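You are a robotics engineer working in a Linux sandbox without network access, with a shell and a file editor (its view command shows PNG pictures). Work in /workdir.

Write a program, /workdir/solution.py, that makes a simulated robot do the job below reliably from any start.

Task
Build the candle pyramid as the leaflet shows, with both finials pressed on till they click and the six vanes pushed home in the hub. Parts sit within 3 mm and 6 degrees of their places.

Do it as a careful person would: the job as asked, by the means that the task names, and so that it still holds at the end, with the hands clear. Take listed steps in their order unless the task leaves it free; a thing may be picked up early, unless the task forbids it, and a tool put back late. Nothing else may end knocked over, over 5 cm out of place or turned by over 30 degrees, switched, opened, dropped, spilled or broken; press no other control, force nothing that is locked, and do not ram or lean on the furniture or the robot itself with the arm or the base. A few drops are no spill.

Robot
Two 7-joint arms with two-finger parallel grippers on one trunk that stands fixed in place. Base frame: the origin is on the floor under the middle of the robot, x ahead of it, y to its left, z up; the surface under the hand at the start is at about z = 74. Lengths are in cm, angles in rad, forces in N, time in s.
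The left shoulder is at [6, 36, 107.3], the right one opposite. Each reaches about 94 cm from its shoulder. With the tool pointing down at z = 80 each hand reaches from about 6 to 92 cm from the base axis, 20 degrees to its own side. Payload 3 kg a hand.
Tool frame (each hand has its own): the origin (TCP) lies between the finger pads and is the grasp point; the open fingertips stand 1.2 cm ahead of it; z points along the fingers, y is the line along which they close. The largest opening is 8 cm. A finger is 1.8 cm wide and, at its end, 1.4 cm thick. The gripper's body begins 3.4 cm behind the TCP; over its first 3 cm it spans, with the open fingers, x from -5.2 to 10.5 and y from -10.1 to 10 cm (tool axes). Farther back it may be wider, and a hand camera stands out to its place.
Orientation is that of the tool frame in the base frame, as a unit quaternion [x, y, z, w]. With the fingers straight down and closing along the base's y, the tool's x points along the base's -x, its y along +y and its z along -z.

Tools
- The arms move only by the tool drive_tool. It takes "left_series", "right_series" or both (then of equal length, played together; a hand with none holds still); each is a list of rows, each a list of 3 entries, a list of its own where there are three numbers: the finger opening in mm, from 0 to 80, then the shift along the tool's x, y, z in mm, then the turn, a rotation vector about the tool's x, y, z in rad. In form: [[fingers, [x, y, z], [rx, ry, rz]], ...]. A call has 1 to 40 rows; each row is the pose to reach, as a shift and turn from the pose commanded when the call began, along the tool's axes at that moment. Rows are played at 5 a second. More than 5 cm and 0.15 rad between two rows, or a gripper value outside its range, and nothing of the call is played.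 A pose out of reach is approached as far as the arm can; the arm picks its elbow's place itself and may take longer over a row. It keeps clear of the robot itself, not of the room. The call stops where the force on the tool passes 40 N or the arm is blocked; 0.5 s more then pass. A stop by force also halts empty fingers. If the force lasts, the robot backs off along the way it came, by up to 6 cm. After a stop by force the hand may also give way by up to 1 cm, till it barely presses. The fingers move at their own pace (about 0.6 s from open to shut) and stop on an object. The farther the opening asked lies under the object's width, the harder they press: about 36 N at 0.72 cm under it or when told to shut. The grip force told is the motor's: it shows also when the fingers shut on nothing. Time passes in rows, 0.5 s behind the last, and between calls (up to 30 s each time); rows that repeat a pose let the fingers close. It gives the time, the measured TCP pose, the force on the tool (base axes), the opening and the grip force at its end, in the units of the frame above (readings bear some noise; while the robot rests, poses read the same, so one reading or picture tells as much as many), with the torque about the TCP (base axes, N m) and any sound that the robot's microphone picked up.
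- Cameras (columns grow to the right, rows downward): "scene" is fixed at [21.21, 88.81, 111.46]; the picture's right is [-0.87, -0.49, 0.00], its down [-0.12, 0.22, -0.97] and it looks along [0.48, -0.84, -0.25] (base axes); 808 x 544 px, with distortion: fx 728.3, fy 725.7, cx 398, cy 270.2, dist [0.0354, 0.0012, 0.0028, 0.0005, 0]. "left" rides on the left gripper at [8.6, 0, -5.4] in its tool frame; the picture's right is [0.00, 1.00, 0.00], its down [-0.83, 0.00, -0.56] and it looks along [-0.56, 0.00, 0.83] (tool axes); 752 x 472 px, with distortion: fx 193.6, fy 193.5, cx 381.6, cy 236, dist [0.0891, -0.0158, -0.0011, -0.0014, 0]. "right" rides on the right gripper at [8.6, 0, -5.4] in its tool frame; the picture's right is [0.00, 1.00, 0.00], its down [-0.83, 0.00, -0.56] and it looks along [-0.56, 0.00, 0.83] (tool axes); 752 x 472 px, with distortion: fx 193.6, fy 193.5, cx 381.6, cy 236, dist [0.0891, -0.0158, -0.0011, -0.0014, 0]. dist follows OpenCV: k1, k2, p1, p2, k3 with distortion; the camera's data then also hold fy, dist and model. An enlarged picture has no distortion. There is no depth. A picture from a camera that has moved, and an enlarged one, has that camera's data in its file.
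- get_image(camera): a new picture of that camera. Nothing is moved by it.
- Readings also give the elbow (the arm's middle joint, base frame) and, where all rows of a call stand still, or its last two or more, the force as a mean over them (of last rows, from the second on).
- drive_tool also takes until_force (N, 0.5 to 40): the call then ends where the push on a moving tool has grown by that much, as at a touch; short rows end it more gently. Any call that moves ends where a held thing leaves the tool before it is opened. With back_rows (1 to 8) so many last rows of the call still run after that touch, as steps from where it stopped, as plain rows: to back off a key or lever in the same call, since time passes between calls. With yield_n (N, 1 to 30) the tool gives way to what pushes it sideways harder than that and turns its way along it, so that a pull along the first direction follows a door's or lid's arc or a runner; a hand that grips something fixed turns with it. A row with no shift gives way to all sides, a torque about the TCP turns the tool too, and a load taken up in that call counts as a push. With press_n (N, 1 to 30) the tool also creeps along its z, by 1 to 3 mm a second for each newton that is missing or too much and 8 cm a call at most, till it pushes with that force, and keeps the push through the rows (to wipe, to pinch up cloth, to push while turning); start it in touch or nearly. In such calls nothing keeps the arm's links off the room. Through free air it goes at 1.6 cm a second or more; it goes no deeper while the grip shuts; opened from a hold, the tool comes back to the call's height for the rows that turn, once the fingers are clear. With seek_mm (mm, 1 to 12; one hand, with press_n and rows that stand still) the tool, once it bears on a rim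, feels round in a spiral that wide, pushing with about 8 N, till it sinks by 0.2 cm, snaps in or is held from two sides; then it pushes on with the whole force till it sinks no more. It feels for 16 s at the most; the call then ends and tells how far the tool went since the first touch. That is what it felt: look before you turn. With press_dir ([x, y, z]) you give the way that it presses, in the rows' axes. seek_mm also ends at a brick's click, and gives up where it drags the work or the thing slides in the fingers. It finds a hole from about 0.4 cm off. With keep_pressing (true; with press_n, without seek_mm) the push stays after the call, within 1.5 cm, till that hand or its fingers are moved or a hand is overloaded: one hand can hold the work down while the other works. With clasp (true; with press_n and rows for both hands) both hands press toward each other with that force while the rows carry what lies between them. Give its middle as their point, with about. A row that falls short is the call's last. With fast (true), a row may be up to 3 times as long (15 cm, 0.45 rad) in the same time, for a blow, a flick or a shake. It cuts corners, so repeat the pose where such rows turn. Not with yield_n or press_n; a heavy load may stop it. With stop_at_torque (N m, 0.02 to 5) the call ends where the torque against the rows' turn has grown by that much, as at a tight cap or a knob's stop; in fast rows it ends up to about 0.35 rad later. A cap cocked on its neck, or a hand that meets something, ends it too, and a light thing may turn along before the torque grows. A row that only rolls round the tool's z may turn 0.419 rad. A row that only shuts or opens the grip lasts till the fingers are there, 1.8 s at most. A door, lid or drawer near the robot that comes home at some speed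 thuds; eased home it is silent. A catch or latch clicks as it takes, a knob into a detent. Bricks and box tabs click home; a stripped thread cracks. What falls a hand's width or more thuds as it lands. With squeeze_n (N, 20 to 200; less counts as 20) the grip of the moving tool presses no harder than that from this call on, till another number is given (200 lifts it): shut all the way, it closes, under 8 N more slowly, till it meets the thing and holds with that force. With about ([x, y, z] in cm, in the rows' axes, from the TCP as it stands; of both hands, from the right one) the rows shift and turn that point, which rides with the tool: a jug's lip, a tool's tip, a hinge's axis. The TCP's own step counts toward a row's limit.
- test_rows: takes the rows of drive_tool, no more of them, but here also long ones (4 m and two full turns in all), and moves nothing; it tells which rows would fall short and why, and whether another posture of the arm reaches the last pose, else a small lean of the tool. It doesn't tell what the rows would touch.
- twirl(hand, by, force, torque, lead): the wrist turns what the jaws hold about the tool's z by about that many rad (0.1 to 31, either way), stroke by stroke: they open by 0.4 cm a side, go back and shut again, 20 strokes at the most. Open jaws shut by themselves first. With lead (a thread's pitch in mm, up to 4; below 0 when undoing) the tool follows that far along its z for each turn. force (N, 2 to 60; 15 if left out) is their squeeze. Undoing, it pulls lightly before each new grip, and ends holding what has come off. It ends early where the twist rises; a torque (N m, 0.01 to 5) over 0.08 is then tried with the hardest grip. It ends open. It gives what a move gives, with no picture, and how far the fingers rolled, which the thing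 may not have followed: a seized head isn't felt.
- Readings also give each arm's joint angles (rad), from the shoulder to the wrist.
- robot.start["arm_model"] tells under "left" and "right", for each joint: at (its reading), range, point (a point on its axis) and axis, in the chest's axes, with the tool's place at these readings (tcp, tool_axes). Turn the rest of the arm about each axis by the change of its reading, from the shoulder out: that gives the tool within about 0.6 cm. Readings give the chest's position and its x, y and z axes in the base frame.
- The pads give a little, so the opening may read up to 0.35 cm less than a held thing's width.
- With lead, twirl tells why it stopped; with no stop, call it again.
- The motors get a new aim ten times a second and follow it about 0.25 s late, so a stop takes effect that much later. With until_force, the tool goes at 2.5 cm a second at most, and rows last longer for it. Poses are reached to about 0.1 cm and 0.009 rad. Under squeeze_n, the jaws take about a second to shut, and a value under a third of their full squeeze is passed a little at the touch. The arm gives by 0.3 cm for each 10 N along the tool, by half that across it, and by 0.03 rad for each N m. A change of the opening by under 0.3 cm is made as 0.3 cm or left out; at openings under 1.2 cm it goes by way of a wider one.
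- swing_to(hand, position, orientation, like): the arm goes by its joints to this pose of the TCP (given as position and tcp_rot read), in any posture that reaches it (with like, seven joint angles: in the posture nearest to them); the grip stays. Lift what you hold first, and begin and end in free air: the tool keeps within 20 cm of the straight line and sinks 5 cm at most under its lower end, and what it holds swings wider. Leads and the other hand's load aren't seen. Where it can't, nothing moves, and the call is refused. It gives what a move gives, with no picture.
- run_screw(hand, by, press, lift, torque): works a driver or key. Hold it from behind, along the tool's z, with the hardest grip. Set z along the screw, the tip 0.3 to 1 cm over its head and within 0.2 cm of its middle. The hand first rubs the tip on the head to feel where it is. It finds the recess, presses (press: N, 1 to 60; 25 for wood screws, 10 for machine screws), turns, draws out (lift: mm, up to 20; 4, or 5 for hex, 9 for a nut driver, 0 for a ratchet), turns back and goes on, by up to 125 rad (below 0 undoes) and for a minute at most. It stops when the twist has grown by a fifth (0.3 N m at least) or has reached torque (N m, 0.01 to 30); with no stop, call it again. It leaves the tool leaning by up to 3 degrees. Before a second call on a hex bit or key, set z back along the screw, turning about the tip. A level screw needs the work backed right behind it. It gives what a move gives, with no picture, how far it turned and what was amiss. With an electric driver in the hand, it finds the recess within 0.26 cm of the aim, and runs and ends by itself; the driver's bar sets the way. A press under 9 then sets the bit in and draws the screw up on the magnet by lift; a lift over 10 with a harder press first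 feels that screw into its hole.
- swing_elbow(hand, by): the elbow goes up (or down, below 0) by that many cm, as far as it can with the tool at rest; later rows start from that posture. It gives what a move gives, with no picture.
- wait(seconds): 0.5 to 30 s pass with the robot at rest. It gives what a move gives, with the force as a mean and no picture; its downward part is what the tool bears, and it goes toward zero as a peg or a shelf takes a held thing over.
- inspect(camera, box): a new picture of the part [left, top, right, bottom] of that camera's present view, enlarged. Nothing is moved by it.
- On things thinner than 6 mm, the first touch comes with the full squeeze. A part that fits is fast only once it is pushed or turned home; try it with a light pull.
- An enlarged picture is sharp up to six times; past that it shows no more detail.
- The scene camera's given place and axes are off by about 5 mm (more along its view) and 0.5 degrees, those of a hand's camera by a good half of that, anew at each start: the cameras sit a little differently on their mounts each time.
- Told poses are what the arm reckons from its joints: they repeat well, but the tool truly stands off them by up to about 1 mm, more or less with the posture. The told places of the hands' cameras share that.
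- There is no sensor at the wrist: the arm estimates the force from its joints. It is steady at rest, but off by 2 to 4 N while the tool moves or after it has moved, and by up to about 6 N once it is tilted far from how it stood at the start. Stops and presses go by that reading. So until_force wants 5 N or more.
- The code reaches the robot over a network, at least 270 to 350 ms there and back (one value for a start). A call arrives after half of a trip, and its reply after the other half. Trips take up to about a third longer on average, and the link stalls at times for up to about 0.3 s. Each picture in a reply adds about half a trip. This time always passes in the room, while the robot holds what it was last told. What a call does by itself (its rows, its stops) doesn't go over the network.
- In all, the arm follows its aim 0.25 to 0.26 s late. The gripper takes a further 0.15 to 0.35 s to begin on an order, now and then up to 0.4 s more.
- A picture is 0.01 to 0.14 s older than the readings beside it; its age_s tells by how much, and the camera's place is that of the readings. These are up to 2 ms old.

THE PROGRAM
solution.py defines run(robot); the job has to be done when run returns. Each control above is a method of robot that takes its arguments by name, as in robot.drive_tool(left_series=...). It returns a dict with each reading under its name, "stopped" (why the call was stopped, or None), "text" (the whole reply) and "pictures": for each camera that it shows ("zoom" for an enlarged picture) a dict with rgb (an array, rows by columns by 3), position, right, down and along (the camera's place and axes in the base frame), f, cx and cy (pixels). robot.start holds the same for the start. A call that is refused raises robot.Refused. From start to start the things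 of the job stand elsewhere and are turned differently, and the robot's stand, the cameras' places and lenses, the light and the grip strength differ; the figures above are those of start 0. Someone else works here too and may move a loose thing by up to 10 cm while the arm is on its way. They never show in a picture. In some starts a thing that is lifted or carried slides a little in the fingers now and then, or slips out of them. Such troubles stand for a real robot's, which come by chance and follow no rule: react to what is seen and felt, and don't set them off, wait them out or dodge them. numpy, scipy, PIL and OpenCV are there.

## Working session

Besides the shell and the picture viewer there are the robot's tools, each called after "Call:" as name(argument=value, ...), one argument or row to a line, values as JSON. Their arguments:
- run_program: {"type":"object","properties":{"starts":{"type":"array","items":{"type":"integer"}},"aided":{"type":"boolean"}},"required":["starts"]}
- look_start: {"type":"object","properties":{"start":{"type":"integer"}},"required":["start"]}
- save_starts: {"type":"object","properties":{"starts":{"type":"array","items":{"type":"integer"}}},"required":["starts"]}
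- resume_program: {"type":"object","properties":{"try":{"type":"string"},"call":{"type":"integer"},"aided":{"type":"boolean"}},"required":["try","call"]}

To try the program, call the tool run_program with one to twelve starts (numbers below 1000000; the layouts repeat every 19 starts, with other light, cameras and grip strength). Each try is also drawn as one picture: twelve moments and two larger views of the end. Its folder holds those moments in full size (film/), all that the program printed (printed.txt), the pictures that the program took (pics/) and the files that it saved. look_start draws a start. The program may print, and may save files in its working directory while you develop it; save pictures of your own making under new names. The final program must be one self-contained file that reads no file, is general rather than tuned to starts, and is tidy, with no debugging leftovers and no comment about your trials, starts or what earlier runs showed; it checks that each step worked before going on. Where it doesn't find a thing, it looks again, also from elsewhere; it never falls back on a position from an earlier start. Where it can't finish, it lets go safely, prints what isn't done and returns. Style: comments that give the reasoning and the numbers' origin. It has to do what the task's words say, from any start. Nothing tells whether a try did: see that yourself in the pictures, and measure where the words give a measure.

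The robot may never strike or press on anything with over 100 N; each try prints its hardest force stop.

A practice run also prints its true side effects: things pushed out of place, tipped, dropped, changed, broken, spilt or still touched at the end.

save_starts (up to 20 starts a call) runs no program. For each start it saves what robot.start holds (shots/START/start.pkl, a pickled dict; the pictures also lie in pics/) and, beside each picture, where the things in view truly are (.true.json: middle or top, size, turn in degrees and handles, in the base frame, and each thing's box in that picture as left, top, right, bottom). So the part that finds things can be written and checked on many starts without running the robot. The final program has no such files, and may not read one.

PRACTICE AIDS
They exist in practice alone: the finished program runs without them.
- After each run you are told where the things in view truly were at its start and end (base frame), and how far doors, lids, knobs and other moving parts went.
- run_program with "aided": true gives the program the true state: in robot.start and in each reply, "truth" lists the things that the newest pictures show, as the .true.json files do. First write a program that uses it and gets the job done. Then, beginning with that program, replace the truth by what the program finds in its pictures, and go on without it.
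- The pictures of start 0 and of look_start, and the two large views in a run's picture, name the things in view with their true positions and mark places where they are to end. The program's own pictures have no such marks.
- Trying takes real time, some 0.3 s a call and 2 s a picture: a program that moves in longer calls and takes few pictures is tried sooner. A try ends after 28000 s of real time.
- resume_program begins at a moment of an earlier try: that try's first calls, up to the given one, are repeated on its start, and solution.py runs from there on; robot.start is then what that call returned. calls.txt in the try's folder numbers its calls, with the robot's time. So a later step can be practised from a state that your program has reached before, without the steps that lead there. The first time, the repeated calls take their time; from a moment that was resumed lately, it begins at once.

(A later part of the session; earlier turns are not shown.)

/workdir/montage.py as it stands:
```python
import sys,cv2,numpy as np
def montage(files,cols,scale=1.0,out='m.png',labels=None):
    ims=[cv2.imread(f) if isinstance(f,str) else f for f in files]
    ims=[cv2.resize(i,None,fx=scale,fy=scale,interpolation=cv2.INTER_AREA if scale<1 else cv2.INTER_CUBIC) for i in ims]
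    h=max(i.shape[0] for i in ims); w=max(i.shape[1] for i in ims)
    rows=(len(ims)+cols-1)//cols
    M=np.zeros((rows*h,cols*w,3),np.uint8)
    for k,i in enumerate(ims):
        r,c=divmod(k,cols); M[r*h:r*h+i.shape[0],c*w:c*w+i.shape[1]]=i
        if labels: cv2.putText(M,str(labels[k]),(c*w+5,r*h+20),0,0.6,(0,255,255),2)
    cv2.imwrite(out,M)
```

Call:
run_program(
  starts=[40,42,43,46,52,54],
)

```text
start 40: the program ran to its end; ended at 1481 s after 742 calls; force stops 0; side effects: none; picture: runs/033_start40/film.png
truly, at the start (base frame, cm): candle pyramid base middle [56.8, 1.1, 75.9], turned -79.0 degrees; pyramid turntable middle [61.7, 20.4, 81.9], turned -110.0 degrees; little green tree middle [42.2, 36.9, 76.8], turned 75.0 degrees; little green tree middle [55.5, 40.5, 76.8], turned 101.0 degrees; little green tree middle [42.7, 7.8, 76.8], turned -97.0 degrees; red candle middle [51.4, 33.0, 77.7], turned -90.0 degrees; red candle middle [51.4, 28.0, 77.7], turned -90.0 degrees; red candle middle [51.4, 23.0, 77.7], turned -90.0 degrees; red candle middle [51.4, 18.0, 77.7], turned -90.0 degrees; pale pyramid post middle [68.5, 30.0, 82.5], turned -90.0 degrees; pale pyramid post middle [68.5, 35.0, 82.5], turned -90.0 degrees; pyramid crossbar middle [67.9, -30.2, 74.7], turned 100.0 degrees; fan hub middle [69.8, -15.5, 75.2], turned -100.0 degrees; fan vane middle [53.3, -18.0, 75.4], turned 0.0 degrees; fan vane middle [53.3, -23.0, 75.4], turned 0.0 degrees; fan vane middle [57.2, -28.0, 75.2], turned -4.0 degrees
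truly, at the end (base frame, cm): candle pyramid base middle [41.0, -7.0, 75.9], turned -119.0 degrees; pyramid turntable middle [41.0, -7.0, 83.6], turned -57.0 degrees; little green tree middle [38.3, -8.8, 80.2], turned 59.0 degrees; little green tree middle [44.0, -8.5, 80.2], turned -27.0 degrees; little green tree middle [40.9, -3.7, 80.2], turned 116.0 degrees; red candle middle [33.8, -8.3, 79.3], turned -32.0 degrees; red candle middle [38.4, -0.1, 79.3], turned 130.0 degrees; red candle middle [48.3, -5.7, 79.3], turned -108.0 degrees; red candle middle [43.6, -13.9, 79.3], turned -28.0 degrees; pale pyramid post middle [37.6, -13.1, 82.2], turned -151.0 degrees; pale pyramid post middle [44.5, -0.9, 82.2], turned 110.0 degrees; pyramid crossbar middle [41.0, -7.0, 87.6], turned -120.0 degrees; fan hub middle [41.0, -7.0, 91.8], turned -2.0 degrees; fan vane middle [38.4, -1.9, 92.1], turned 116.0 degrees; fan vane middle [35.3, -6.7, 92.1], turned 176.0 degrees; fan vane middle [44.2, -2.2, 92.1], turned 56.0 degrees
Setback: the turntable has slipped out of the fingers
Setback: the fingers shut to 0.00 cm instead of 1.75
The pyramid is built.

start 42: the program ran to its end; ended at 1291 s after 629 calls; force stops 0; side effects: none; picture: runs/033_start42/film.png
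truly, at the start (base frame, cm): candle pyramid base middle [81.1, 3.8, 75.9], turned 99.0 degrees; pyramid turntable middle [93.0, 26.5, 82.3], turned -30.0 degrees; little green tree middle [59.8, 22.9, 76.8], turned -116.0 degrees; little green tree middle [60.2, 1.5, 76.8], turned 32.0 degrees; little green tree middle [76.3, 40.1, 76.8], turned -24.0 degrees; red candle middle [66.4, 33.0, 77.7], turned -90.0 degrees; red candle middle [66.4, 28.0, 77.7], turned -90.0 degrees; red candle middle [66.4, 23.0, 77.7], turned -90.0 degrees; red candle middle [66.4, 18.0, 77.7], turned -90.0 degrees; pale pyramid post middle [83.5, 30.0, 82.5], turned -90.0 degrees; pale pyramid post middle [83.5, 35.0, 82.5], turned -90.0 degrees; pyramid crossbar middle [83.9, -46.8, 74.7], turned 67.0 degrees; fan hub middle [79.2, -16.1, 75.2], turned -70.0 degrees; fan vane middle [68.3, -18.0, 75.4], turned 0.0 degrees; fan vane middle [68.3, -23.0, 75.4], turned 0.0 degrees; fan vane middle [68.3, -28.0, 75.4], turned 0.0 degrees
truly, at the end (base frame, cm): candle pyramid base middle [46.1, -6.0, 75.9], turned 80.0 degrees; pyramid turntable middle [46.1, -6.0, 83.6], turned -160.0 degrees; little green tree middle [49.3, -6.6, 80.2], turned 115.0 degrees; little green tree middle [44.0, -8.6, 80.2], turned -16.0 degrees; little green tree middle [44.9, -3.0, 80.2], turned -132.0 degrees; red candle middle [39.7, -9.8, 79.3], turned -131.0 degrees; red candle middle [41.3, -0.4, 79.3], turned -150.0 degrees; red candle middle [52.5, -2.3, 79.3], turned -151.0 degrees; red candle middle [50.8, -11.7, 79.3], turned 89.0 degrees; pale pyramid post middle [44.9, -13.0, 82.2], turned -169.0 degrees; pale pyramid post middle [47.3, 0.8, 82.2], turned -48.0 degrees; pyramid crossbar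 middle [46.1, -6.1, 87.6], turned -100.0 degrees; fan hub middle [46.1, -6.0, 91.8], turned -37.0 degrees; fan vane middle [51.6, -3.9, 92.0], turned 21.0 degrees; fan vane middle [46.9, -0.3, 92.1], turned 81.0 degrees; fan vane middle [41.6, -2.5, 92.1], turned 141.0 degrees
The pyramid is built.

start 43: the program ran to its end; ended at 1344 s after 692 calls; force stops 0; side effects: none; picture: runs/033_start43/film.png
truly, at the start (base frame, cm): candle pyramid base middle [80.5, 17.7, 75.9], turned -33.0 degrees; pyramid turntable middle [55.7, 49.0, 82.3], turned 110.0 degrees; little green tree middle [73.6, 40.7, 76.8], turned 3.0 degrees; little green tree middle [42.8, 9.5, 76.8], turned -140.0 degrees; little green tree middle [52.2, 13.3, 75.0], turned 138.0 degrees; red candle middle [51.4, 38.0, 77.7], turned -90.0 degrees; red candle middle [51.4, 33.0, 77.7], turned -90.0 degrees; red candle middle [51.4, 28.0, 77.7], turned -90.0 degrees; red candle middle [51.4, 23.0, 77.7], turned -90.0 degrees; pale pyramid post middle [68.5, 35.0, 82.5], turned -90.0 degrees; pale pyramid post middle [68.5, 40.0, 82.5], turned -90.0 degrees; pyramid crossbar middle [67.2, -38.3, 74.7], turned 39.0 degrees; fan hub middle [68.0, -10.0, 75.2], turned -88.0 degrees; fan vane middle [53.3, -13.0, 75.4], turned 0.0 degrees; fan vane middle [53.7, -17.8, 75.4], turned 3.0 degrees; fan vane middle [53.3, -23.0, 75.4], turned 0.0 degrees
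truly, at the end (base frame, cm): candle pyramid base middle [41.2, -3.9, 75.9], turned -120.0 degrees; pyramid turntable middle [41.2, -3.9, 83.6], turned -62.0 degrees; little green tree middle [41.3, -0.6, 80.2], turned -8.0 degrees; little green tree middle [44.0, -5.7, 80.2], turned -11.0 degrees; little green tree middle [38.3, -5.5, 80.2], turned 13.0 degrees; red candle middle [33.9, -5.3, 79.3], turned 148.0 degrees; red candle middle [38.6, 3.0, 79.3], turned -30.0 degrees; red candle middle [48.5, -2.6, 79.3], turned -12.0 degrees; red candle middle [43.8, -10.9, 79.3], turned -71.0 degrees; pale pyramid post middle [37.7, -10.0, 82.1], turned 169.0 degrees; pale pyramid post middle [44.6, 2.2, 82.2], turned 150.0 degrees; pyramid crossbar middle [41.2, -3.9, 87.6], turned 60.0 degrees; fan hub middle [41.2, -3.9, 91.8], turned 116.0 degrees; fan vane middle [38.8, 1.3, 92.1], turned 114.0 degrees; fan vane middle [44.5, 0.8, 92.0], turned 54.0 degrees; fan vane middle [35.5, -3.4, 92.1], turned 174.0 degrees
The pyramid is built.

start 46: the program ran to its end; ended at 1167 s after 604 calls; force stops 0; side effects: none; picture: runs/033_start46/film.png
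truly, at the start (base frame, cm): candle pyramid base middle [47.1, 4.1, 75.9], turned -120.0 degrees; pyramid turntable middle [85.2, 15.0, 82.3], turned -19.0 degrees; little green tree middle [71.5, 16.8, 76.8], turned -43.0 degrees; little green tree middle [82.5, 24.1, 76.8], turned -95.0 degrees; little green tree middle [52.1, 24.4, 76.8], turned -121.0 degrees; red candle middle [56.4, 38.0, 77.7], turned -90.0 degrees; red candle middle [56.4, 33.0, 77.7], turned -90.0 degrees; red candle middle [56.4, 28.0, 77.7], turned -90.0 degrees; red candle middle [56.4, 23.0, 77.7], turned -90.0 degrees; pale pyramid post middle [73.5, 35.0, 82.5], turned -90.0 degrees; pale pyramid post middle [73.5, 40.0, 82.5], turned -90.0 degrees; pyramid crossbar middle [79.3, -2.0, 74.7], turned -97.0 degrees; fan hub middle [68.6, -17.9, 75.2], turned -67.0 degrees; fan vane middle [58.9, -12.9, 75.4], turned -4.0 degrees; fan vane middle [58.3, -18.0, 75.4], turned 0.0 degrees; fan vane middle [58.6, -22.9, 75.4], turned -3.0 degrees
truly, at the end (base frame, cm): candle pyramid base middle [47.1, 4.1, 75.9], turned -120.0 degrees; pyramid turntable middle [47.1, 4.1, 83.6], turned -1.0 degrees; little green tree middle [49.9, 5.7, 80.2], turned -73.0 degrees; little green tree middle [44.2, 5.8, 80.2], turned -86.0 degrees; little green tree middle [47.0, 0.8, 80.2], turned -55.0 degrees; red candle middle [54.4, 5.3, 79.3], turned 149.0 degrees; red candle middle [49.5, -2.8, 79.3], turned -10.0 degrees; red candle middle [39.8, 2.9, 79.3], turned -71.0 degrees; red candle middle [44.6, 11.1, 79.3], turned 68.0 degrees; pale pyramid post middle [50.6, 10.1, 82.1], turned 171.0 degrees; pale pyramid post middle [43.5, -1.9, 82.1], turned 165.0 degrees; pyramid crossbar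 middle [47.1, 4.1, 87.6], turned -120.0 degrees; fan hub middle [47.0, 4.1, 91.8], turned -9.0 degrees; fan vane middle [58.9, -12.9, 75.4], turned -4.0 degrees; fan vane middle [50.7, 8.5, 92.2], turned 49.0 degrees; fan vane middle [45.0, 9.8, 91.9], turned 109.0 degrees
Setback: the right arm has no free way to [ 58. -13.  81.]
Setback: the right arm has no free way to [ 58. -13.  81.]
Setback: the right arm has no free way to [ 60. -13.  81.]
Setback: the right arm has no free way to [ 60. -13.  81.]
Setback: the right arm has no free way to [ 61. -13.  81.]
Setback: the right arm has no free way to [ 61. -13.  81.]
Setback: the right arm has no free way to [ 63. -13.  80.]
Setback: the right arm has no free way to [ 61. -13.  81.]
Setback: the right arm has no free way to [ 61. -13.  81.]
Setback: the right arm has no free way to [ 63. -13.  81.]
Setback: the right arm has no free way to [ 63. -13.  81.]
Setback: the right arm has no free way to [ 64. -13.  81.]
Setback: the right arm has no free way to [ 60. -12.  81.]
Setback: the right arm has no free way to [ 60. -12.  81.]
Setback: the right arm has no free way to [ 59. -13.  81.]
Setback: the right arm has no free way to [ 59. -13.  81.]
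Setback: the right arm has no free way to [ 62. -12.  81.]
Not done: 1 x vane

start 52: the program ran to its end; ended at 1477 s after 569 calls; force stops 0; side effects: none; picture: runs/033_start52/film.png
truly, at the start (base frame, cm): candle pyramid base middle [69.4, 9.4, 75.9], turned -94.0 degrees; pyramid turntable middle [87.6, 36.7, 82.3], turned 113.0 degrees; little green tree middle [53.8, 8.7, 76.8], turned 98.0 degrees; little green tree middle [85.1, 6.1, 76.8], turned 92.0 degrees; little green tree middle [55.7, 16.4, 76.8], turned 155.0 degrees; red candle middle [61.4, 38.0, 77.7], turned -90.0 degrees; red candle middle [61.4, 33.0, 77.7], turned -90.0 degrees; red candle middle [61.4, 28.0, 77.7], turned -90.0 degrees; red candle middle [61.4, 23.0, 77.7], turned -90.0 degrees; pale pyramid post middle [78.5, 35.0, 82.5], turned -90.0 degrees; pale pyramid post middle [78.5, 40.0, 82.5], turned -90.0 degrees; pyramid crossbar middle [78.7, -41.8, 74.7], turned 0.0 degrees; fan hub middle [80.8, -18.9, 75.2], turned -97.0 degrees; fan vane middle [63.3, -13.0, 75.4], turned 0.0 degrees; fan vane middle [63.3, -18.0, 75.4], turned 0.0 degrees; fan vane middle [63.3, -23.0, 75.4], turned 0.0 degrees
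truly, at the end (base frame, cm): candle pyramid base middle [43.2, -11.3, 75.9], turned -120.0 degrees; pyramid turntable middle [90.7, 29.4, 79.7], turned 113.0 degrees; little green tree middle [53.8, 8.7, 76.8], turned 98.0 degrees; little green tree middle [85.1, 6.1, 76.8], turned 92.0 degrees; little green tree middle [55.7, 16.4, 76.8], turned 155.0 degrees; red candle middle [61.4, 38.0, 77.7], turned -90.0 degrees; red candle middle [61.4, 33.0, 77.7], turned -90.0 degrees; red candle middle [61.4, 28.0, 77.7], turned -90.0 degrees; red candle middle [61.4, 23.0, 77.7], turned -90.0 degrees; pale pyramid post middle [78.5, 35.0, 82.5], turned -90.0 degrees; pale pyramid post middle [78.5, 40.0, 82.5], turned -90.0 degrees; pyramid crossbar middle [78.7, -41.8, 74.7], turned 0.0 degrees; fan hub middle [80.8, -18.9, 75.2], turned -97.0 degrees; fan vane middle [63.3, -13.0, 75.4], turned 0.0 degrees; fan vane middle [63.3, -18.0, 75.4], turned 0.0 degrees; fan vane middle [63.3, -23.0, 75.4], turned 0.0 degrees
Setback: the fingers shut to 0.00 cm instead of 0.60
Setback: not all the parts have been found
Setback: no turntable is to be seen
Setback: no turntable is to be seen
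Setback: no turntable is to be seen
Setback: no turntable is to be seen
Setback: no turntable is to be seen
Setback: no turntable is to be seen
Setback: no turntable is to be seen
Setback: no turntable is to be seen
Setback: no turntable is to be seen
Setback: no turntable is to be seen
Setback: no turntable is to be seen
Setback: no turntable is to be seen
Setback: no turntable is to be seen
Setback: no turntable is to be seen
Setback: no turntable is to be seen
Not done: 1 x turntable, 3 x tree, 4 x candle, 2 x post, 1 x crossbar, 2 x finial, 1 x hub, 6 x vane

start 54: the program ran to its end; ended at 1344 s after 641 calls; force stops 0; side effects: none; picture: runs/033_start54/film.png
truly, at the start (base frame, cm): candle pyramid base middle [45.5, 4.4, 75.9], turned -56.0 degrees; pyramid turntable middle [74.7, 20.5, 82.0], turned 86.0 degrees; little green tree middle [47.4, 23.1, 76.8], turned -23.0 degrees; little green tree middle [80.4, 24.5, 76.8], turned 48.0 degrees; little green tree middle [42.8, 32.1, 76.8], turned 122.0 degrees; red candle middle [51.4, 38.0, 77.7], turned -90.0 degrees; red candle middle [51.4, 33.0, 77.7], turned -90.0 degrees; red candle middle [51.4, 28.0, 77.7], turned -90.0 degrees; red candle middle [51.4, 23.0, 77.7], turned -90.0 degrees; pale pyramid post middle [68.5, 35.0, 82.5], turned -90.0 degrees; pale pyramid post middle [68.5, 40.0, 82.5], turned -90.0 degrees; pyramid crossbar middle [71.6, -26.9, 74.7], turned -84.0 degrees; fan hub middle [63.7, -14.9, 75.2], turned -97.0 degrees; fan vane middle [53.3, -13.0, 75.4], turned 0.0 degrees; fan vane middle [53.3, -18.0, 75.4], turned 0.0 degrees; fan vane middle [53.3, -23.0, 75.4], turned 0.0 degrees
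truly, at the end (base frame, cm): candle pyramid base middle [45.3, 4.3, 75.9], turned -58.0 degrees; pyramid turntable middle [45.3, 4.3, 83.6], turned 127.0 degrees; little green tree middle [47.9, 6.3, 80.2], turned -123.0 degrees; little green tree middle [45.7, 1.1, 80.2], turned 85.0 degrees; little green tree middle [42.2, 5.6, 80.2], turned -61.0 degrees; red candle middle [43.0, -2.7, 79.3], turned 31.0 degrees; red candle middle [37.9, 5.3, 79.3], turned -80.0 degrees; red candle middle [47.5, 11.4, 79.3], turned 32.0 degrees; red candle middle [52.6, 3.4, 79.3], turned 32.0 degrees; pale pyramid post middle [49.0, -1.6, 82.2], turned -129.0 degrees; pale pyramid post middle [41.5, 10.2, 82.2], turned -146.0 degrees; pyramid crossbar middle [45.2, 4.3, 87.6], turned 122.0 degrees; fan hub middle [45.2, 4.3, 91.8], turned -58.0 degrees; fan vane middle [48.1, 9.3, 92.1], turned 60.0 degrees; fan vane middle [42.3, 9.3, 92.1], turned 120.0 degrees; fan vane middle [39.5, 4.2, 92.1], turned -180.0 degrees
The pyramid is built.
```

```bash
cd /workdir; echo == 52; head -40 runs/033_start52/dev.txt | cut -c1-220; echo == 46; grep -n "plan\|SETBACK" runs/033_start46/dev.txt | tail -48 | cut -c1-170 | head -24; ls runs/033_start46 | grep state | sort -t_ -k2 -n | tail -24 | tr '\n' ' '
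```

```text
== 52
4 calibrate 0.97
9 calibrate 0.98
72 look #1 candle 0.93 [-0.06  0.09 -0.09] [0.2 0.1 0. ]
80 look #2 candle 0.91 [-0.03  0.11 -0.09] [ 0.2  0.2 -0. ]
88 look #3 candle 0.90 [-0.08  0.06 -0.05] [0.1 0.1 0. ]
96 look #4 finial 0.97 [-0.1  -0.04 -0.12] [-0.1  0.2  0. ]
111 look #5 finial 0.98 [ 0.19 -0.03  0.06] [0.1 0.1 0. ]
111 survey []
111 plan base [69.4  9.5 76.2] 3.1 cpu14 left [4.76 5.67 3.75] pitch -0  -> [ 43. -11.]
124 look #6 base 0.92 [-0.11 -0.06 -0.12] [ 0.1  0.1 -0.2]
130 gap 2.26 2.30 32.20
132 load #7 base 0.86 [-0.11  0.02  0.13] [-4.1 -0.3 -0.9]
141 load #8 base 0.54 [ 0.   -0.03  0.03] [-2.2 -1.5 -2.9]
150 lay None [-0.  0. -2.] [ 3. -1.  1.]
153 look #9 base 0.95 [ 0.05 -0.18 -0.13] [ 0.1  0.1 -0.1]
153 plan turntable [87.5 36.7 82.4] 4.3 cpu27 left [-0.07  0.03 14.49] pitch -15  
161 look #10 turntable 0.84 [ 0.03  0.04 -0.09] [ 0.1  0.5 -1.4]
168 gap 0.00 0.60 23.20
171 SETBACK the fingers shut to 0.00 cm instead of 0.60
234 seat #11 base 0.97 [0.19 0.05 0.15] [-0.  -0.   0.3]
234 gauge #12 turntable 0.05 [0.04 0.05 0.01] [-0.1 -0.2 -0.1]
234 survey [('turntable', 1)]
234 SETBACK not all the parts have been found
324 seat #13 base 0.98 [-0.    0.    0.03] [0. 0. 0.]
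324 gauge #14 turntable 0.06 [0.04 0.02 0.02] [-0.2 -0.4 -0.6]
324 survey [('turntable', 1)]
324 SETBACK no turntable is to be seen
402 seat #15 base 0.98 [-0.02  0.02  0.01] [ 0. -0. -0.]
402 gauge #16 turntable 0.05 [ 0.01 -0.06 -0.07] [-0.1  0.1 -1.3]
402 survey [('turntable', 1)]
402 SETBACK no turntable is to be seen
479 seat #17 base 0.98 [ 0.01 -0.02 -0.  ] [0. 0. 0.]
479 gauge #18 turntable 0.05 [ 0.01 -0.02 -0.04] [ 0.   0.1 -0.2]
479 survey [('turntable', 1)]
479 SETBACK no turntable is to be seen
567 seat #19 base 0.97 [-0.01  0.01  0.  ] [-0.  0. -0.]
567 gauge #20 turntable 0.05 [ 0.05 -0.03  0.01] [-0.1  0.1 -0.6]
567 survey [('turntable', 1)]
567 SETBACK no turntable is to be seen
644 seat #21 base 0.97 [-0.   -0.02 -0.01] [ 0.  0. -0.]
== 46
117:404 plan candle [56.5 28.1 77.7] 2.8 cpu89 left [ 0.  -0.   4.3] pitch -0  
138:448 plan candle [56.5 33.  77.7] 3.8 cpu100 left [-0.   0.   4.3] pitch -0  
156:491 plan candle [56.5 38.1 77.7] 2.4 cpu103 left [-0.   0.   4.3] pitch -0  
174:528 plan post [73.6 35.1 82.6] 2.2 cpu106 left [-0.   0.  11.5] pitch -0  
192:587 plan post [73.6 40.  82.6] 2.4 cpu132 left [-0.   0.  11.5] pitch -0  
210:646 plan crossbar [79.2 -2.  74.6] 14.3 cpu170 left [4.8  0.   1.35] pitch -0 2.5 
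228:702 plan finial [ 67.1 -29.8  75. ] 5.7 cpu177 right [-0.  -0.   1.7] pitch -0  
253:749 plan finial [ 70.2 -38.7  74.9] 6.1 cpu182 right [ 0.  -0.   1.7] pitch -0  
293:845 plan hub [ 68.4 -17.9  75.5] 3.4 cpu193 right [-0.   0.   2.1] pitch -0  
314:884 plan vane [ 58.1 -18.   75.3] 8.8 cpu195 right [ 5.7  -0.    0.66] pitch -30  
344:929 plan vane [ 58.4 -22.9  75.3] 9.1 cpu198 right [ 5.7  -0.    0.66] pitch -30  
368:978 plan vane [ 58.1 -28.   75.3] 7.1 cpu202 right [ 5.7  -0.    0.66] pitch -30  
386:1027 plan vane [ 58.1 -33.   75.3] 5.4 cpu205 right [ 5.7  -0.    0.66] pitch -30  
407:1073 plan vane [ 58.1 -38.   75.3] 6.1 cpu208 right [ 5.7  -0.    0.66] pitch -30  
428:1109 plan vane [ 58.7 -12.9  75.3] 14.2 cpu211 right [5.47 0.   1.27] pitch -15  -> [ 54. -33.]
429:1112 SETBACK the right arm has no free way to [ 58. -13.  81.]
430:1112 plan vane [ 58.7 -12.9  75.3] 14.2 cpu214 right [5.47 0.   1.27] pitch 15  -> [ 54. -33.]
431:1112 SETBACK the right arm has no free way to [ 58. -13.  81.]
432:1112 plan vane [ 58.7 -12.9  75.3] 14.3 cpu216 right [ 4.68 -0.    1.27] pitch -15  -> [ 54. -33.]
433:1118 SETBACK the right arm has no free way to [ 60. -13.  81.]
434:1118 plan vane [ 58.7 -12.9  75.3] 14.3 cpu220 right [4.68 0.   1.27] pitch 15  -> [ 54. -33.]
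435:1118 SETBACK the right arm has no free way to [ 60. -13.  81.]
436:1118 plan vane [ 58.7 -12.9  75.3] 15.5 cpu224 right [ 4.75 -0.    1.37] pitch -30  -> [ 54. -33.]
437:1128 SETBACK the right arm has no free way to [ 61. -13.  81.]
state_143.8.pkl state_211.1.pkl state_252.7.pkl state_299.3.pkl state_347.2.pkl state_403.8.pkl state_448.5.pkl state_490.8.pkl state_527.8.pkl state_587.0.pkl state_645.9.pkl state_702.1.pkl state_748.9.pkl state_794.6.pkl state_813.6.pkl state_884.4.pkl state_928.8.pkl state_978.1.pkl state_1027.0.pkl state_1072.8.pkl state_1109.0.pkl state_1112.4.pkl state_1118.5.pkl state_1127.9.pkl 
```

View /workdir/runs/033_start52/film.png

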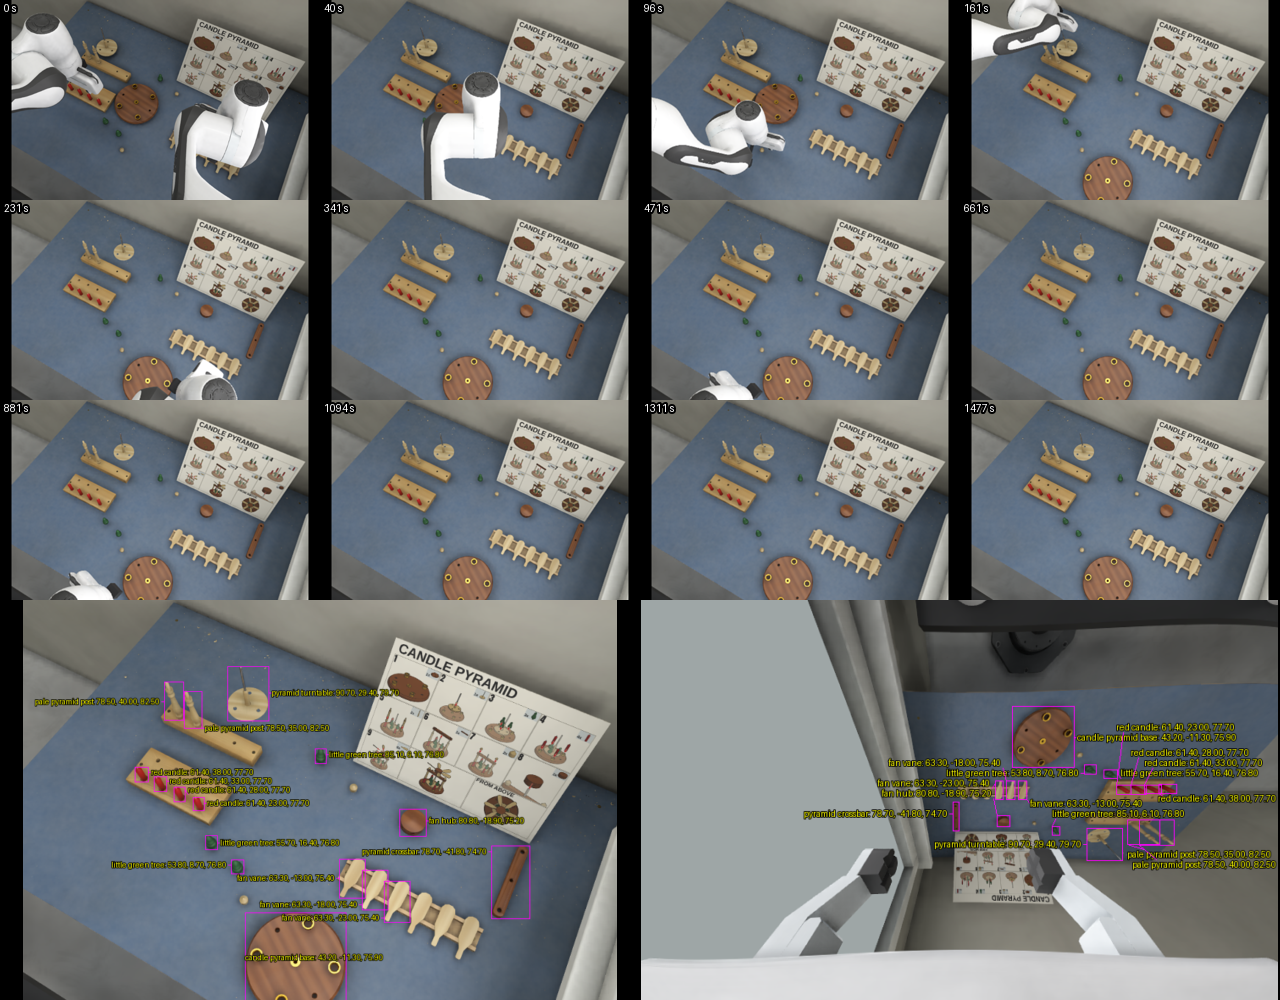

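```bash
cd /workdir; ls runs/033_start52/pics | sed -n 1,60p | tr '\n' ' '; echo; sed -n 50,80p runs/033_start52/calls.txt | cut -c1-150; ls runs/033_start52/film
```

```text
000_left.json 000_left.png 000_right.json 000_right.png 000_scene.json 000_scene.png 003_zoom.json 003_zoom.png 004_zoom.json 004_zoom.png 008_zoom.json 008_zoom.png 009_zoom.json 009_zoom.png 013_zoom.json 013_zoom.png 015_zoom.json 015_zoom.png 018_zoom.json 018_zoom.png 021_zoom.json 021_zoom.png 023_zoom.json 023_zoom.png 027_zoom.json 027_zoom.png 030_zoom.json 030_zoom.png 032_zoom.json 032_zoom.png 035_zoom.json 035_zoom.png 037_zoom.json 037_zoom.png 042_zoom.json 042_zoom.png 045_zoom.json 045_zoom.png 047_zoom.json 047_zoom.png 050_zoom.json 050_zoom.png 052_zoom.json 052_zoom.png 055_zoom.json 055_zoom.png 057_zoom.json 057_zoom.png 060_zoom.json 060_zoom.png 066_zoom.json 066_zoom.png 069_zoom.json 069_zoom.png 076_zoom.json 076_zoom.png 082_zoom.json 082_zoom.png 086_zoom.json 086_zoom.png 
50 101.1 s drive_tool
51 103.8 s swing_to
52 106.4 s swing_to
53 106.8 s inspect
54 110.9 s swing_to
55 111.2 s inspect
56 116.6 s swing_to
57 117.8 s drive_tool
58 120.2 s drive_tool
59 123.6 s swing_to
60 124.0 s inspect
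61 125.3 s drive_tool
62 128.2 s drive_tool
63 130.0 s drive_tool
64 131.5 s drive_tool
65 131.8 s inspect
66 138.2 s drive_tool
67 140.8 s swing_to
68 141.1 s inspect
69 150.2 s drive_tool
70 151.9 s drive_tool
71 153.4 s drive_tool
72 153.8 s inspect
73 158.1 s drive_tool
74 161.2 s swing_to
75 161.5 s inspect
76 162.9 s drive_tool
77 165.8 s drive_tool
78 167.6 s drive_tool
79 169.4 s drive_tool
80 170.8 s drive_tool
00_0s.png
01_40s.png
02_96s.png
03_161s.png
04_231s.png
05_341s.png
06_471s.png
07_661s.png
08_881s.png
09_1094s.png
10_1311s.png
11_1477s.png
```

```bash
cd /workdir; python3 - <<'E'
import cv2,numpy as np
r='runs/033_start52/'
a=cv2.imread(r+'film/03_161s.png');b=cv2.imread(r+'film/04_231s.png');c=cv2.imread(r+'film/11_1477s.png');print(a.shape)
h,w=a.shape[:2]
cr=lambda im:cv2.resize(im[int(.1*h):int(.42*h),int(.2*w):int(.55*w)],(500,300),interpolation=cv2.INTER_CUBIC)
top=np.hstack([cr(a),cr(b),cr(c)])
import glob
f=sorted(glob.glob(r+'pics/*_zoom.png'))
print([x[-12:-9] for x in f[22:36]])
ims=[cv2.resize(cv2.imread(x),(500,314)) for x in f[22:31]]
cv2.imwrite('tmp/m.jpg',np.vstack([top]+[np.hstack(ims[i:i+3]) for i in (0,3,6)]))
E
```

```text
(400, 640, 3)
['066', '069', '076', '082', '086', '091', '095', '104', '107', '109', '111', '114', '118', '121']
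```

View /workdir/tmp/m.jpg

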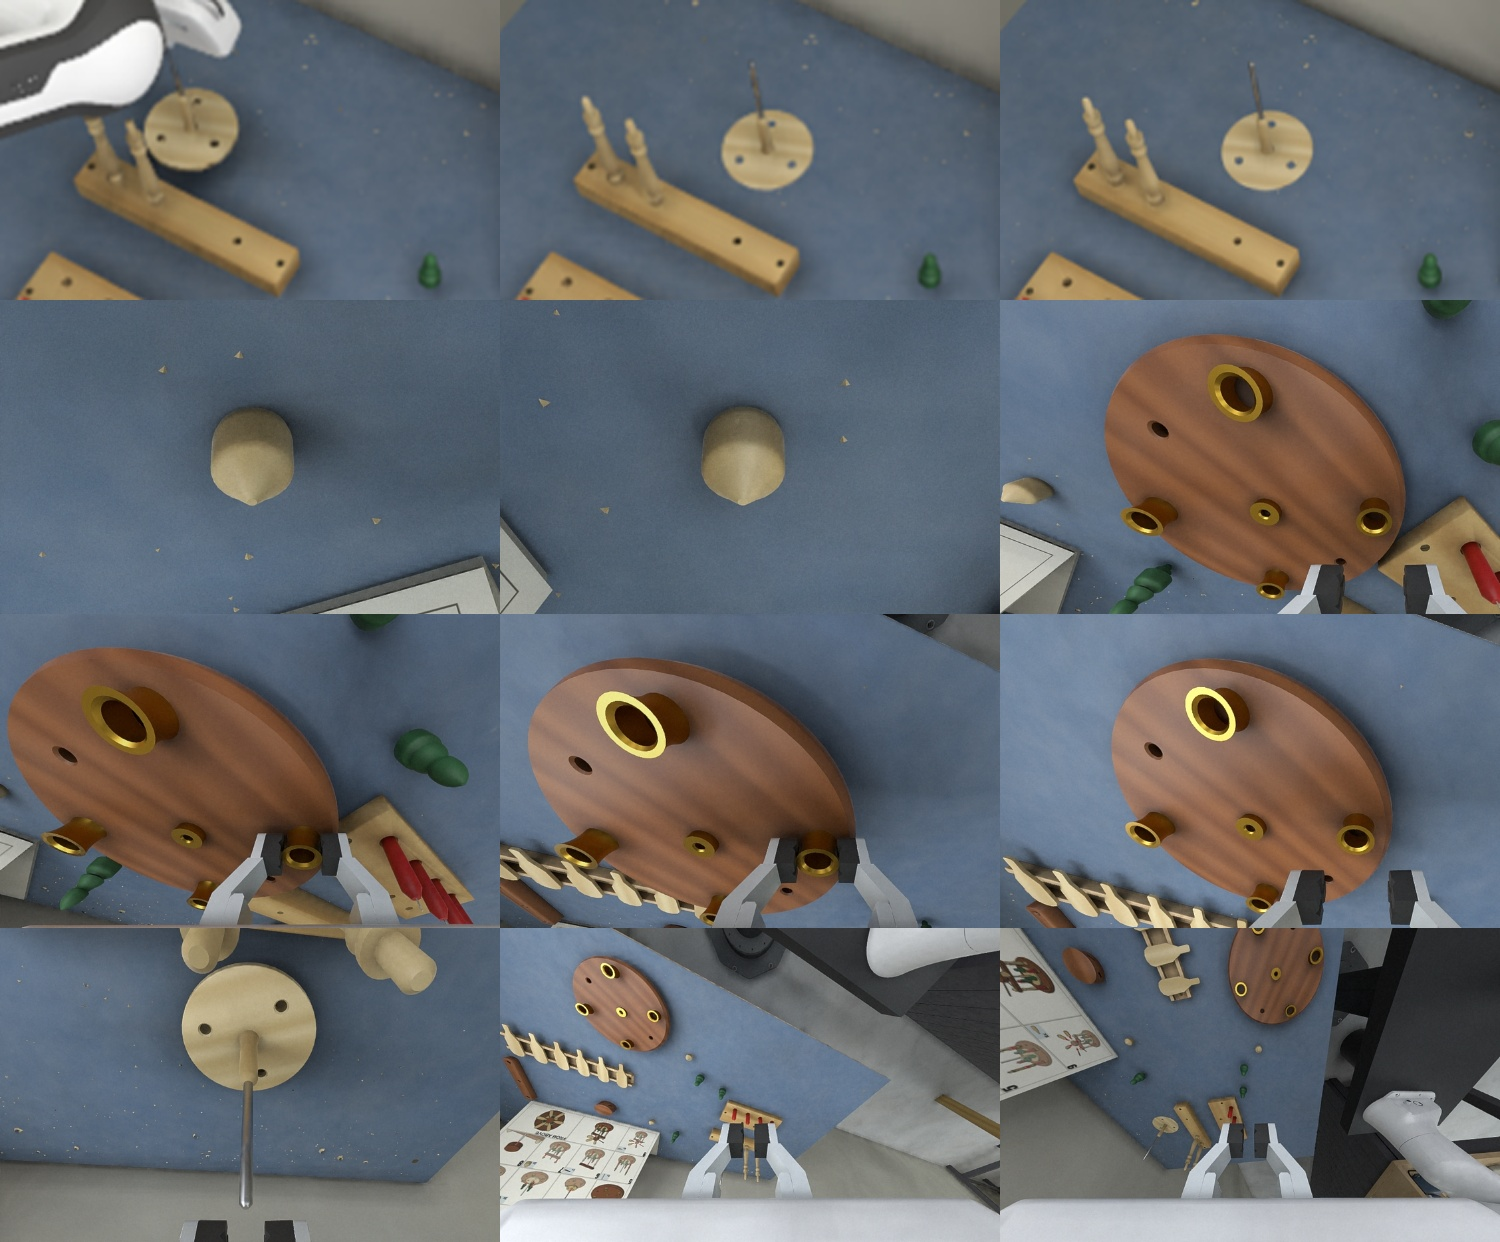

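```bash
cd /workdir; cat dev.py | cut -c1-220; cat tmp/g5.py | cut -c1-220; cat mkres.py | cut -c1-200 | head -30
```

```text
import pickle, json, glob, os, time, sys
os.chdir('/workdir')
for _f in sorted(glob.glob('/workdir/src/*.py')):
    exec(compile(open(_f).read(),_f,'exec'))
from montage import montage
def note(kind,*a):
    if kind=='merit': a[0].merit=a[1]
np.set_printoptions(precision=3,suppress=True,linewidth=200)
def campose(p):
    u,_,vt=np.linalg.svd(np.c_[p['right'],p['down'],p['along']]); return frame(p['position'],u@vt)
NOM=frame((8.6,0,-5.4),np.c_[Y,unit([-.8275,0,-.5615]),unit([-.5615,0,.8275])])
def load_run(d):
    L=pickle.load(open(d+'/log.pkl','rb')); files=sorted(glob.glob(d+'/pics/*_zoom.png')); out=[]; st={}
    for n,k,r in L:
        st.update(r)
        if n=='inspect':
            f=files[len(out)]; p=dict(r['pictures']['zoom']); p['rgb']=cv2.imread(f)[...,::-1].copy(); h=k['camera']
            o=dict(file=f,pic=p,hand=h,told=campose(p),truth=st.get('truth'))
            for g in HANDS:
                if g+'_position' in st: o[g]=frame(st[g+'_position'],Rotation.from_quat(st[g+'_tcp_rot']).as_matrix()); o[g+'gap']=st[g+'_finger_gap']; o[g+'q']=np.array(st[g+'_joint angles'])
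            if h in o: o['tool']=o[h]; o['gap']=o[h+'gap']
            out.append(o)
    return out
def handmask(v,tool,gap):
    m=np.zeros(v.blind.shape,np.uint8)
    for s in (1,-1):
        g=gap/2
        for pts in ([(x,s*y,z) for x in(-1,1) for y in (g-.05,g+1.55) for z in (-.6,1.3)],[(x,s*y,z) for x in(-1.15,1.15) for y,z in ((g+.8,-.5),(g+1.6,-.5),(g+2.8,-2.3),(g+2.8,-3.5),(g+.9,-3.5))],[(x,s*y,z) for x in(-1.
            cv2.fillConvexPoly(m,cv2.convexHull(v.project(apply(tool,pts))[0].clip(-2e4,2e4).astype(np.int32)),1)
    return m>0
def overlay(v,things,others=(),k=1,crop=None,found=True,reach=0.1):
    im=cv2.resize(v.rgb[...,::-1],None,fx=k,fy=k,interpolation=cv2.INTER_CUBIC); allp=[]
    for t in things:
        P,n,uv,c=v.match(t,reach,others); px=v.project(apply(t.pose,P))[0]; allp.append(px)
        for pts,col in (((uv[c>.2],(0,0,255)),) if found else ())+((px,(0,255,0)),):
            q=np.round((pts+.5)*k-.5).astype(int); ok=(q>=0).all(1)&(q[:,0]<im.shape[1])&(q[:,1]<im.shape[0]); im[q[ok,1],q[ok,0]]=col
    if crop and len(np.vstack(allp)):
        a=np.vstack(allp)*k; lo=(a.min(0)-crop).clip(0).astype(int); hi=(a.max(0)+crop).astype(int); im=im[lo[1]:hi[1],lo[0]:hi[0]]
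    return im
def irls(blocks,x,x0,sig,scale,iters=4,grain=None):
    """blocks: list of (fn(x)->res, indices it depends on)"""
    x=x.copy(); sig=np.asarray(sig,float)
    for _ in range(iters):
        H=np.diag(1/sig**2); g=(x-x0)/sig**2
        for fn,idx in blocks:
            r=fn(x)
            if not len(r): continue
            J=np.zeros((len(r),len(idx)))
            for k,i in enumerate(idx):
                y=x.copy(); y[i]+=1e-5; J[:,k]=(fn(y)-r)/1e-5
            w=1/(1+(r/scale)**2)**2/scale**2*min(1,60/len(r))
            H[np.ix_(idx,idx)]+=J.T@(w[:,None]*J); g[idx]+=J.T@(w*r)
        x-=np.linalg.solve(H,g)
    return x,np.sqrt(np.diag(np.linalg.inv(H)))
MODELS={m.name:m for m in list(KIT)+list(FIXTURES)}
def things_of(state):
    ts=[Thing(MODELS[n],p) for n,p,s in state['things']]
    for t,(n,p,s) in zip(ts,state['things']): t.seat=None if s is None else ts[s]
    return ts
def case(path):
    d=pickle.load(open(path,'rb')); views=[]
    for v in d['views']:
        w=View(dict(rgb=cv2.imdecode(v['jpg'],1),f=v['f'],cx=v['cx'],cy=v['cy']),v['pose']); w.hands=[Gripper(p,g) for p,g in v['hands']]; views.append(w)
    ts=things_of(d['state']); part=min((t for t in ts if t.model.name==d['part'][0]),key=lambda t:norm(t.pose-d['part'][1]).sum(),default=None)
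    return d,views,ts,part
class _R:
    class Refused(Exception): pass
def builder(run,t=None,cls=None):
    fs=glob.glob(f'runs/{run}/state_*.pkl')
    f=f'runs/{run}/state_end.pkl' if t is None else min((f for f in fs if 'end' not in f),key=lambda f:abs(float(f.split('_')[-1][:-4])-t))
    st=pickle.load(open(f,'rb')); r=_R(); r.start=pickle.load(open('shots/0/start.pkl','rb')); b=(cls or Builder)(r)
    b.things=things_of(st); b.table,b.mount,b.opening,b.reckoned=st['table'],st['mount'],st['opening'],st['reckoned']
    b.readings.update(st['readings']); b.__dict__.update(st['more']); b.load={h:(b.things[i],g) for h,(i,g) in st['load'].items()}
    for x in b.things: x.clicked=True
    return b
class Sim(Builder):
    "kinematic stand-in: moves are made at once"
    def setq(s,h,q):
        s.readings[h+'_joint angles']=q; s.reckoned[h]=frame(*chain(h,q)[2:]); s.follow()
    def move(s,h,pose,*a,**k):
        q=nearest(h,pose,s.joints(h)); print('  move',h,pose[:3,3].round(1),q.round(2)); s.setq(h,q)
    def sweep(s,h,q,*a):
        P=chain(h,np.linspace(s.joints(h),q,21))[2]
        print('  sweep',h,P[-1].round(1),q.round(2),'off',segment_distance(P,P[0],P[-1]).max().round(1),'top',P[:,2].max().round()); s.setq(h,q)
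    def fingers(s,h,o,**k): s.opening[h]=o; s.readings[h+'_finger_gap']=o
    def carry(s,plan):
        h,part=plan.hand,plan.part; tool=part.pose@plan.grip; w=span(part.model,plan.grip)
        print('plan',part.model.name,h,round(plan.cost,1),(plan.place.pose[:3,3]).round(1))
        s.approach(h,tool,w+.7,plan.posture); s.move(h,tool); s.fingers(h,w); s.load[h]=part,inverse(plan.grip); s.errand=plan.place; s.move(h,frame(2.5*way_out(part.model,part.pose))@s.tool(h)); s.bring(h,plan.place)
    def insert(s,h,place): turned=s.hover(h,place); s.move(h,s.holding(h,place.above(0,turned)))
    def confirm(s,*a): pass
    def view_of_joint(s,*a): pass
    def inspect(s,*a): return True
def shots_of(run):
    "(time, file) of every enlarged picture of a run"
    ts=[float(l.split()[1]) for l in open(f'runs/{run}/calls.txt') if 'inspect' in l]
    return list(zip(ts,sorted(glob.glob(f'runs/{run}/pics/*_zoom.png'),key=lambda f:int(os.path.basename(f).split('_')[0]))))
def view_of(f,mount,gap):
    p=json.load(open(f[:-4]+'.json')); p['rgb']=cv2.imread(f)[...,::-1].copy(); tool=campose(p)@inverse(MOUNT)
    v=View(p,tool@mount); v.hands=[Gripper(tool,gap)]; v.tool=tool; return v
def vane_steps(run):
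    "(time of plan, hand, times of the looks while aiming)"
    out=[]
    for l in open(f'runs/{run}/dev.txt'):
        w=l.split()
        if len(w)>2 and w[1]=='plan': out.append([float(w[0]),'right' if ' right ' in l else 'left',[],w[2],False])
        elif out and len(w)>1 and w[1]=='miss' and not out[-1][4]: out[-1][2].append(float(w[0]))
        elif out and len(w)>1 and w[1] in('short','down','SETBACK'): out[-1][4]=True
    return [o[:4] for o in out if o[2]]
def survey_views(run,b,t):
    "the wide views of the survey that ended at time t"
    fs=sorted(glob.glob(f'runs/{run}/pics/*_zoom.png'),key=lambda f:int(os.path.basename(f).split('_')[0]))
    ts=[float(l.split()[1]) for l in open(f'runs/{run}/calls.txt') if 'inspect' in l][-len(fs):]
    out={h:[] for h in HANDS}
    for tt,f in reversed(list(zip(ts,fs))):
        if tt>t+1: continue
        p=json.load(open(f[:-4]+'.json'))
        if p['f']>230:
            if any(out.values()): break
            continue
        p['rgb']=cv2.imread(f)[...,::-1].copy(); tool=campose(p)@inverse(MOUNT); h='left' if tool[1,3]>-3 and (len(out['right'])>=3 or tool[1,3]>3) else 'right'
        b.reckoned={h:tool,OTHER[h]:parking(OTHER[h])}; b.picture=lambda hand,box:View(p,tool@b.mount[hand])
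        out[h].append(b.wide_view(h)); out[h][-1].file=f
        if sum(map(len,out.values()))==10: break
    for h,vs in out.items():
        if vs:
            tint=table_chroma(vs)
            for v in vs: v.colours=classify(v,tint)
    return out['left'][::-1]+out['right'][::-1]
exec(open('/workdir/dev.py').read())
class P(Builder):
    def carry(s,plan):
        tool=plan.part.pose@plan.grip
        print('plan',plan.part.model.name,plan.hand,round(plan.cost,1),'seat' if plan.place.seat else plan.place.pose[:3,3].round(1),'z',tool[:3,2].round(2),'y',tool[:3,1].round(2),'w',round(span(plan.part.model,plan.gri
        s.balks.append(tool)
    def turn_round(s,*a): print('turn',a[1])
for run in sys.argv[1:]:
    b=builder(run,None,P); b.balks=[]
    for k in range(1):
        t0=time.time()
        try: b.fill(b.next_places())
        except NoWay as e: print(e); break
        finally: print('   ',run,round(time.time()-t0))
# python3 mkres.py RUN TIME -> tmp/res.py (state restore) and prints the call number
import sys,pickle,base64,glob
d='runs/'+sys.argv[1]; f=min(glob.glob(d+'/state_*.pkl'),key=lambda f:abs(pickle.load(open(f,'rb'))['readings']['time']-float(sys.argv[2])))
st=pickle.load(open(f,'rb')); t=st['readings']['time']
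calls=[l.split() for l in open(d+'/calls.txt') if l[0].isdigit()]
n=[c for c in calls if float(c[1])<=t+.06][-1]
lens={h:{k:v for k,v in pickle.load(open('shots/0/start.pkl','rb'))['pictures'][h].items() if k!='rgb'} for h in('left','right')}
open('tmp/res.py','w').write(f"""
import base64 as _b64
_ST=_pk.loads(_b64.b64decode({base64.b64encode(pickle.dumps((st,lens)))!r}))
_i1=Arms.__init__
def _init2(self,robot):
    _i1(self,robot); st,lens=_ST; M={{m.name:m for m in list(KIT)+list(FIXTURES)}}
    self.lens=lens; self.things=[Thing(M[n],p) for n,p,_ in st['things']]
    for t,(_,_,i) in zip(self.things,st['things']): t.seat=None if i is None else self.things[i]
    self.table,self.mount,self.opening=st['table'],st['mount'],st['opening']
    self.readings={{**st['readings'],**self.readings}}; self.__dict__.update(st.get('more',dict(sited=True,surveys=1)))
    for t in self.things: t.clicked=True
    self.load={{h:(self.things[i],g) for h,(i,g) in st['load'].items()}}
    self.calibrate=lambda h:True; r0=self.reach; rec=self.survey
    def first(): self.reach=r0; self.survey=rec
    self.reach=lambda *a:True; self.survey=first
Arms.__init__=_init2
""")
print(f,n)
```

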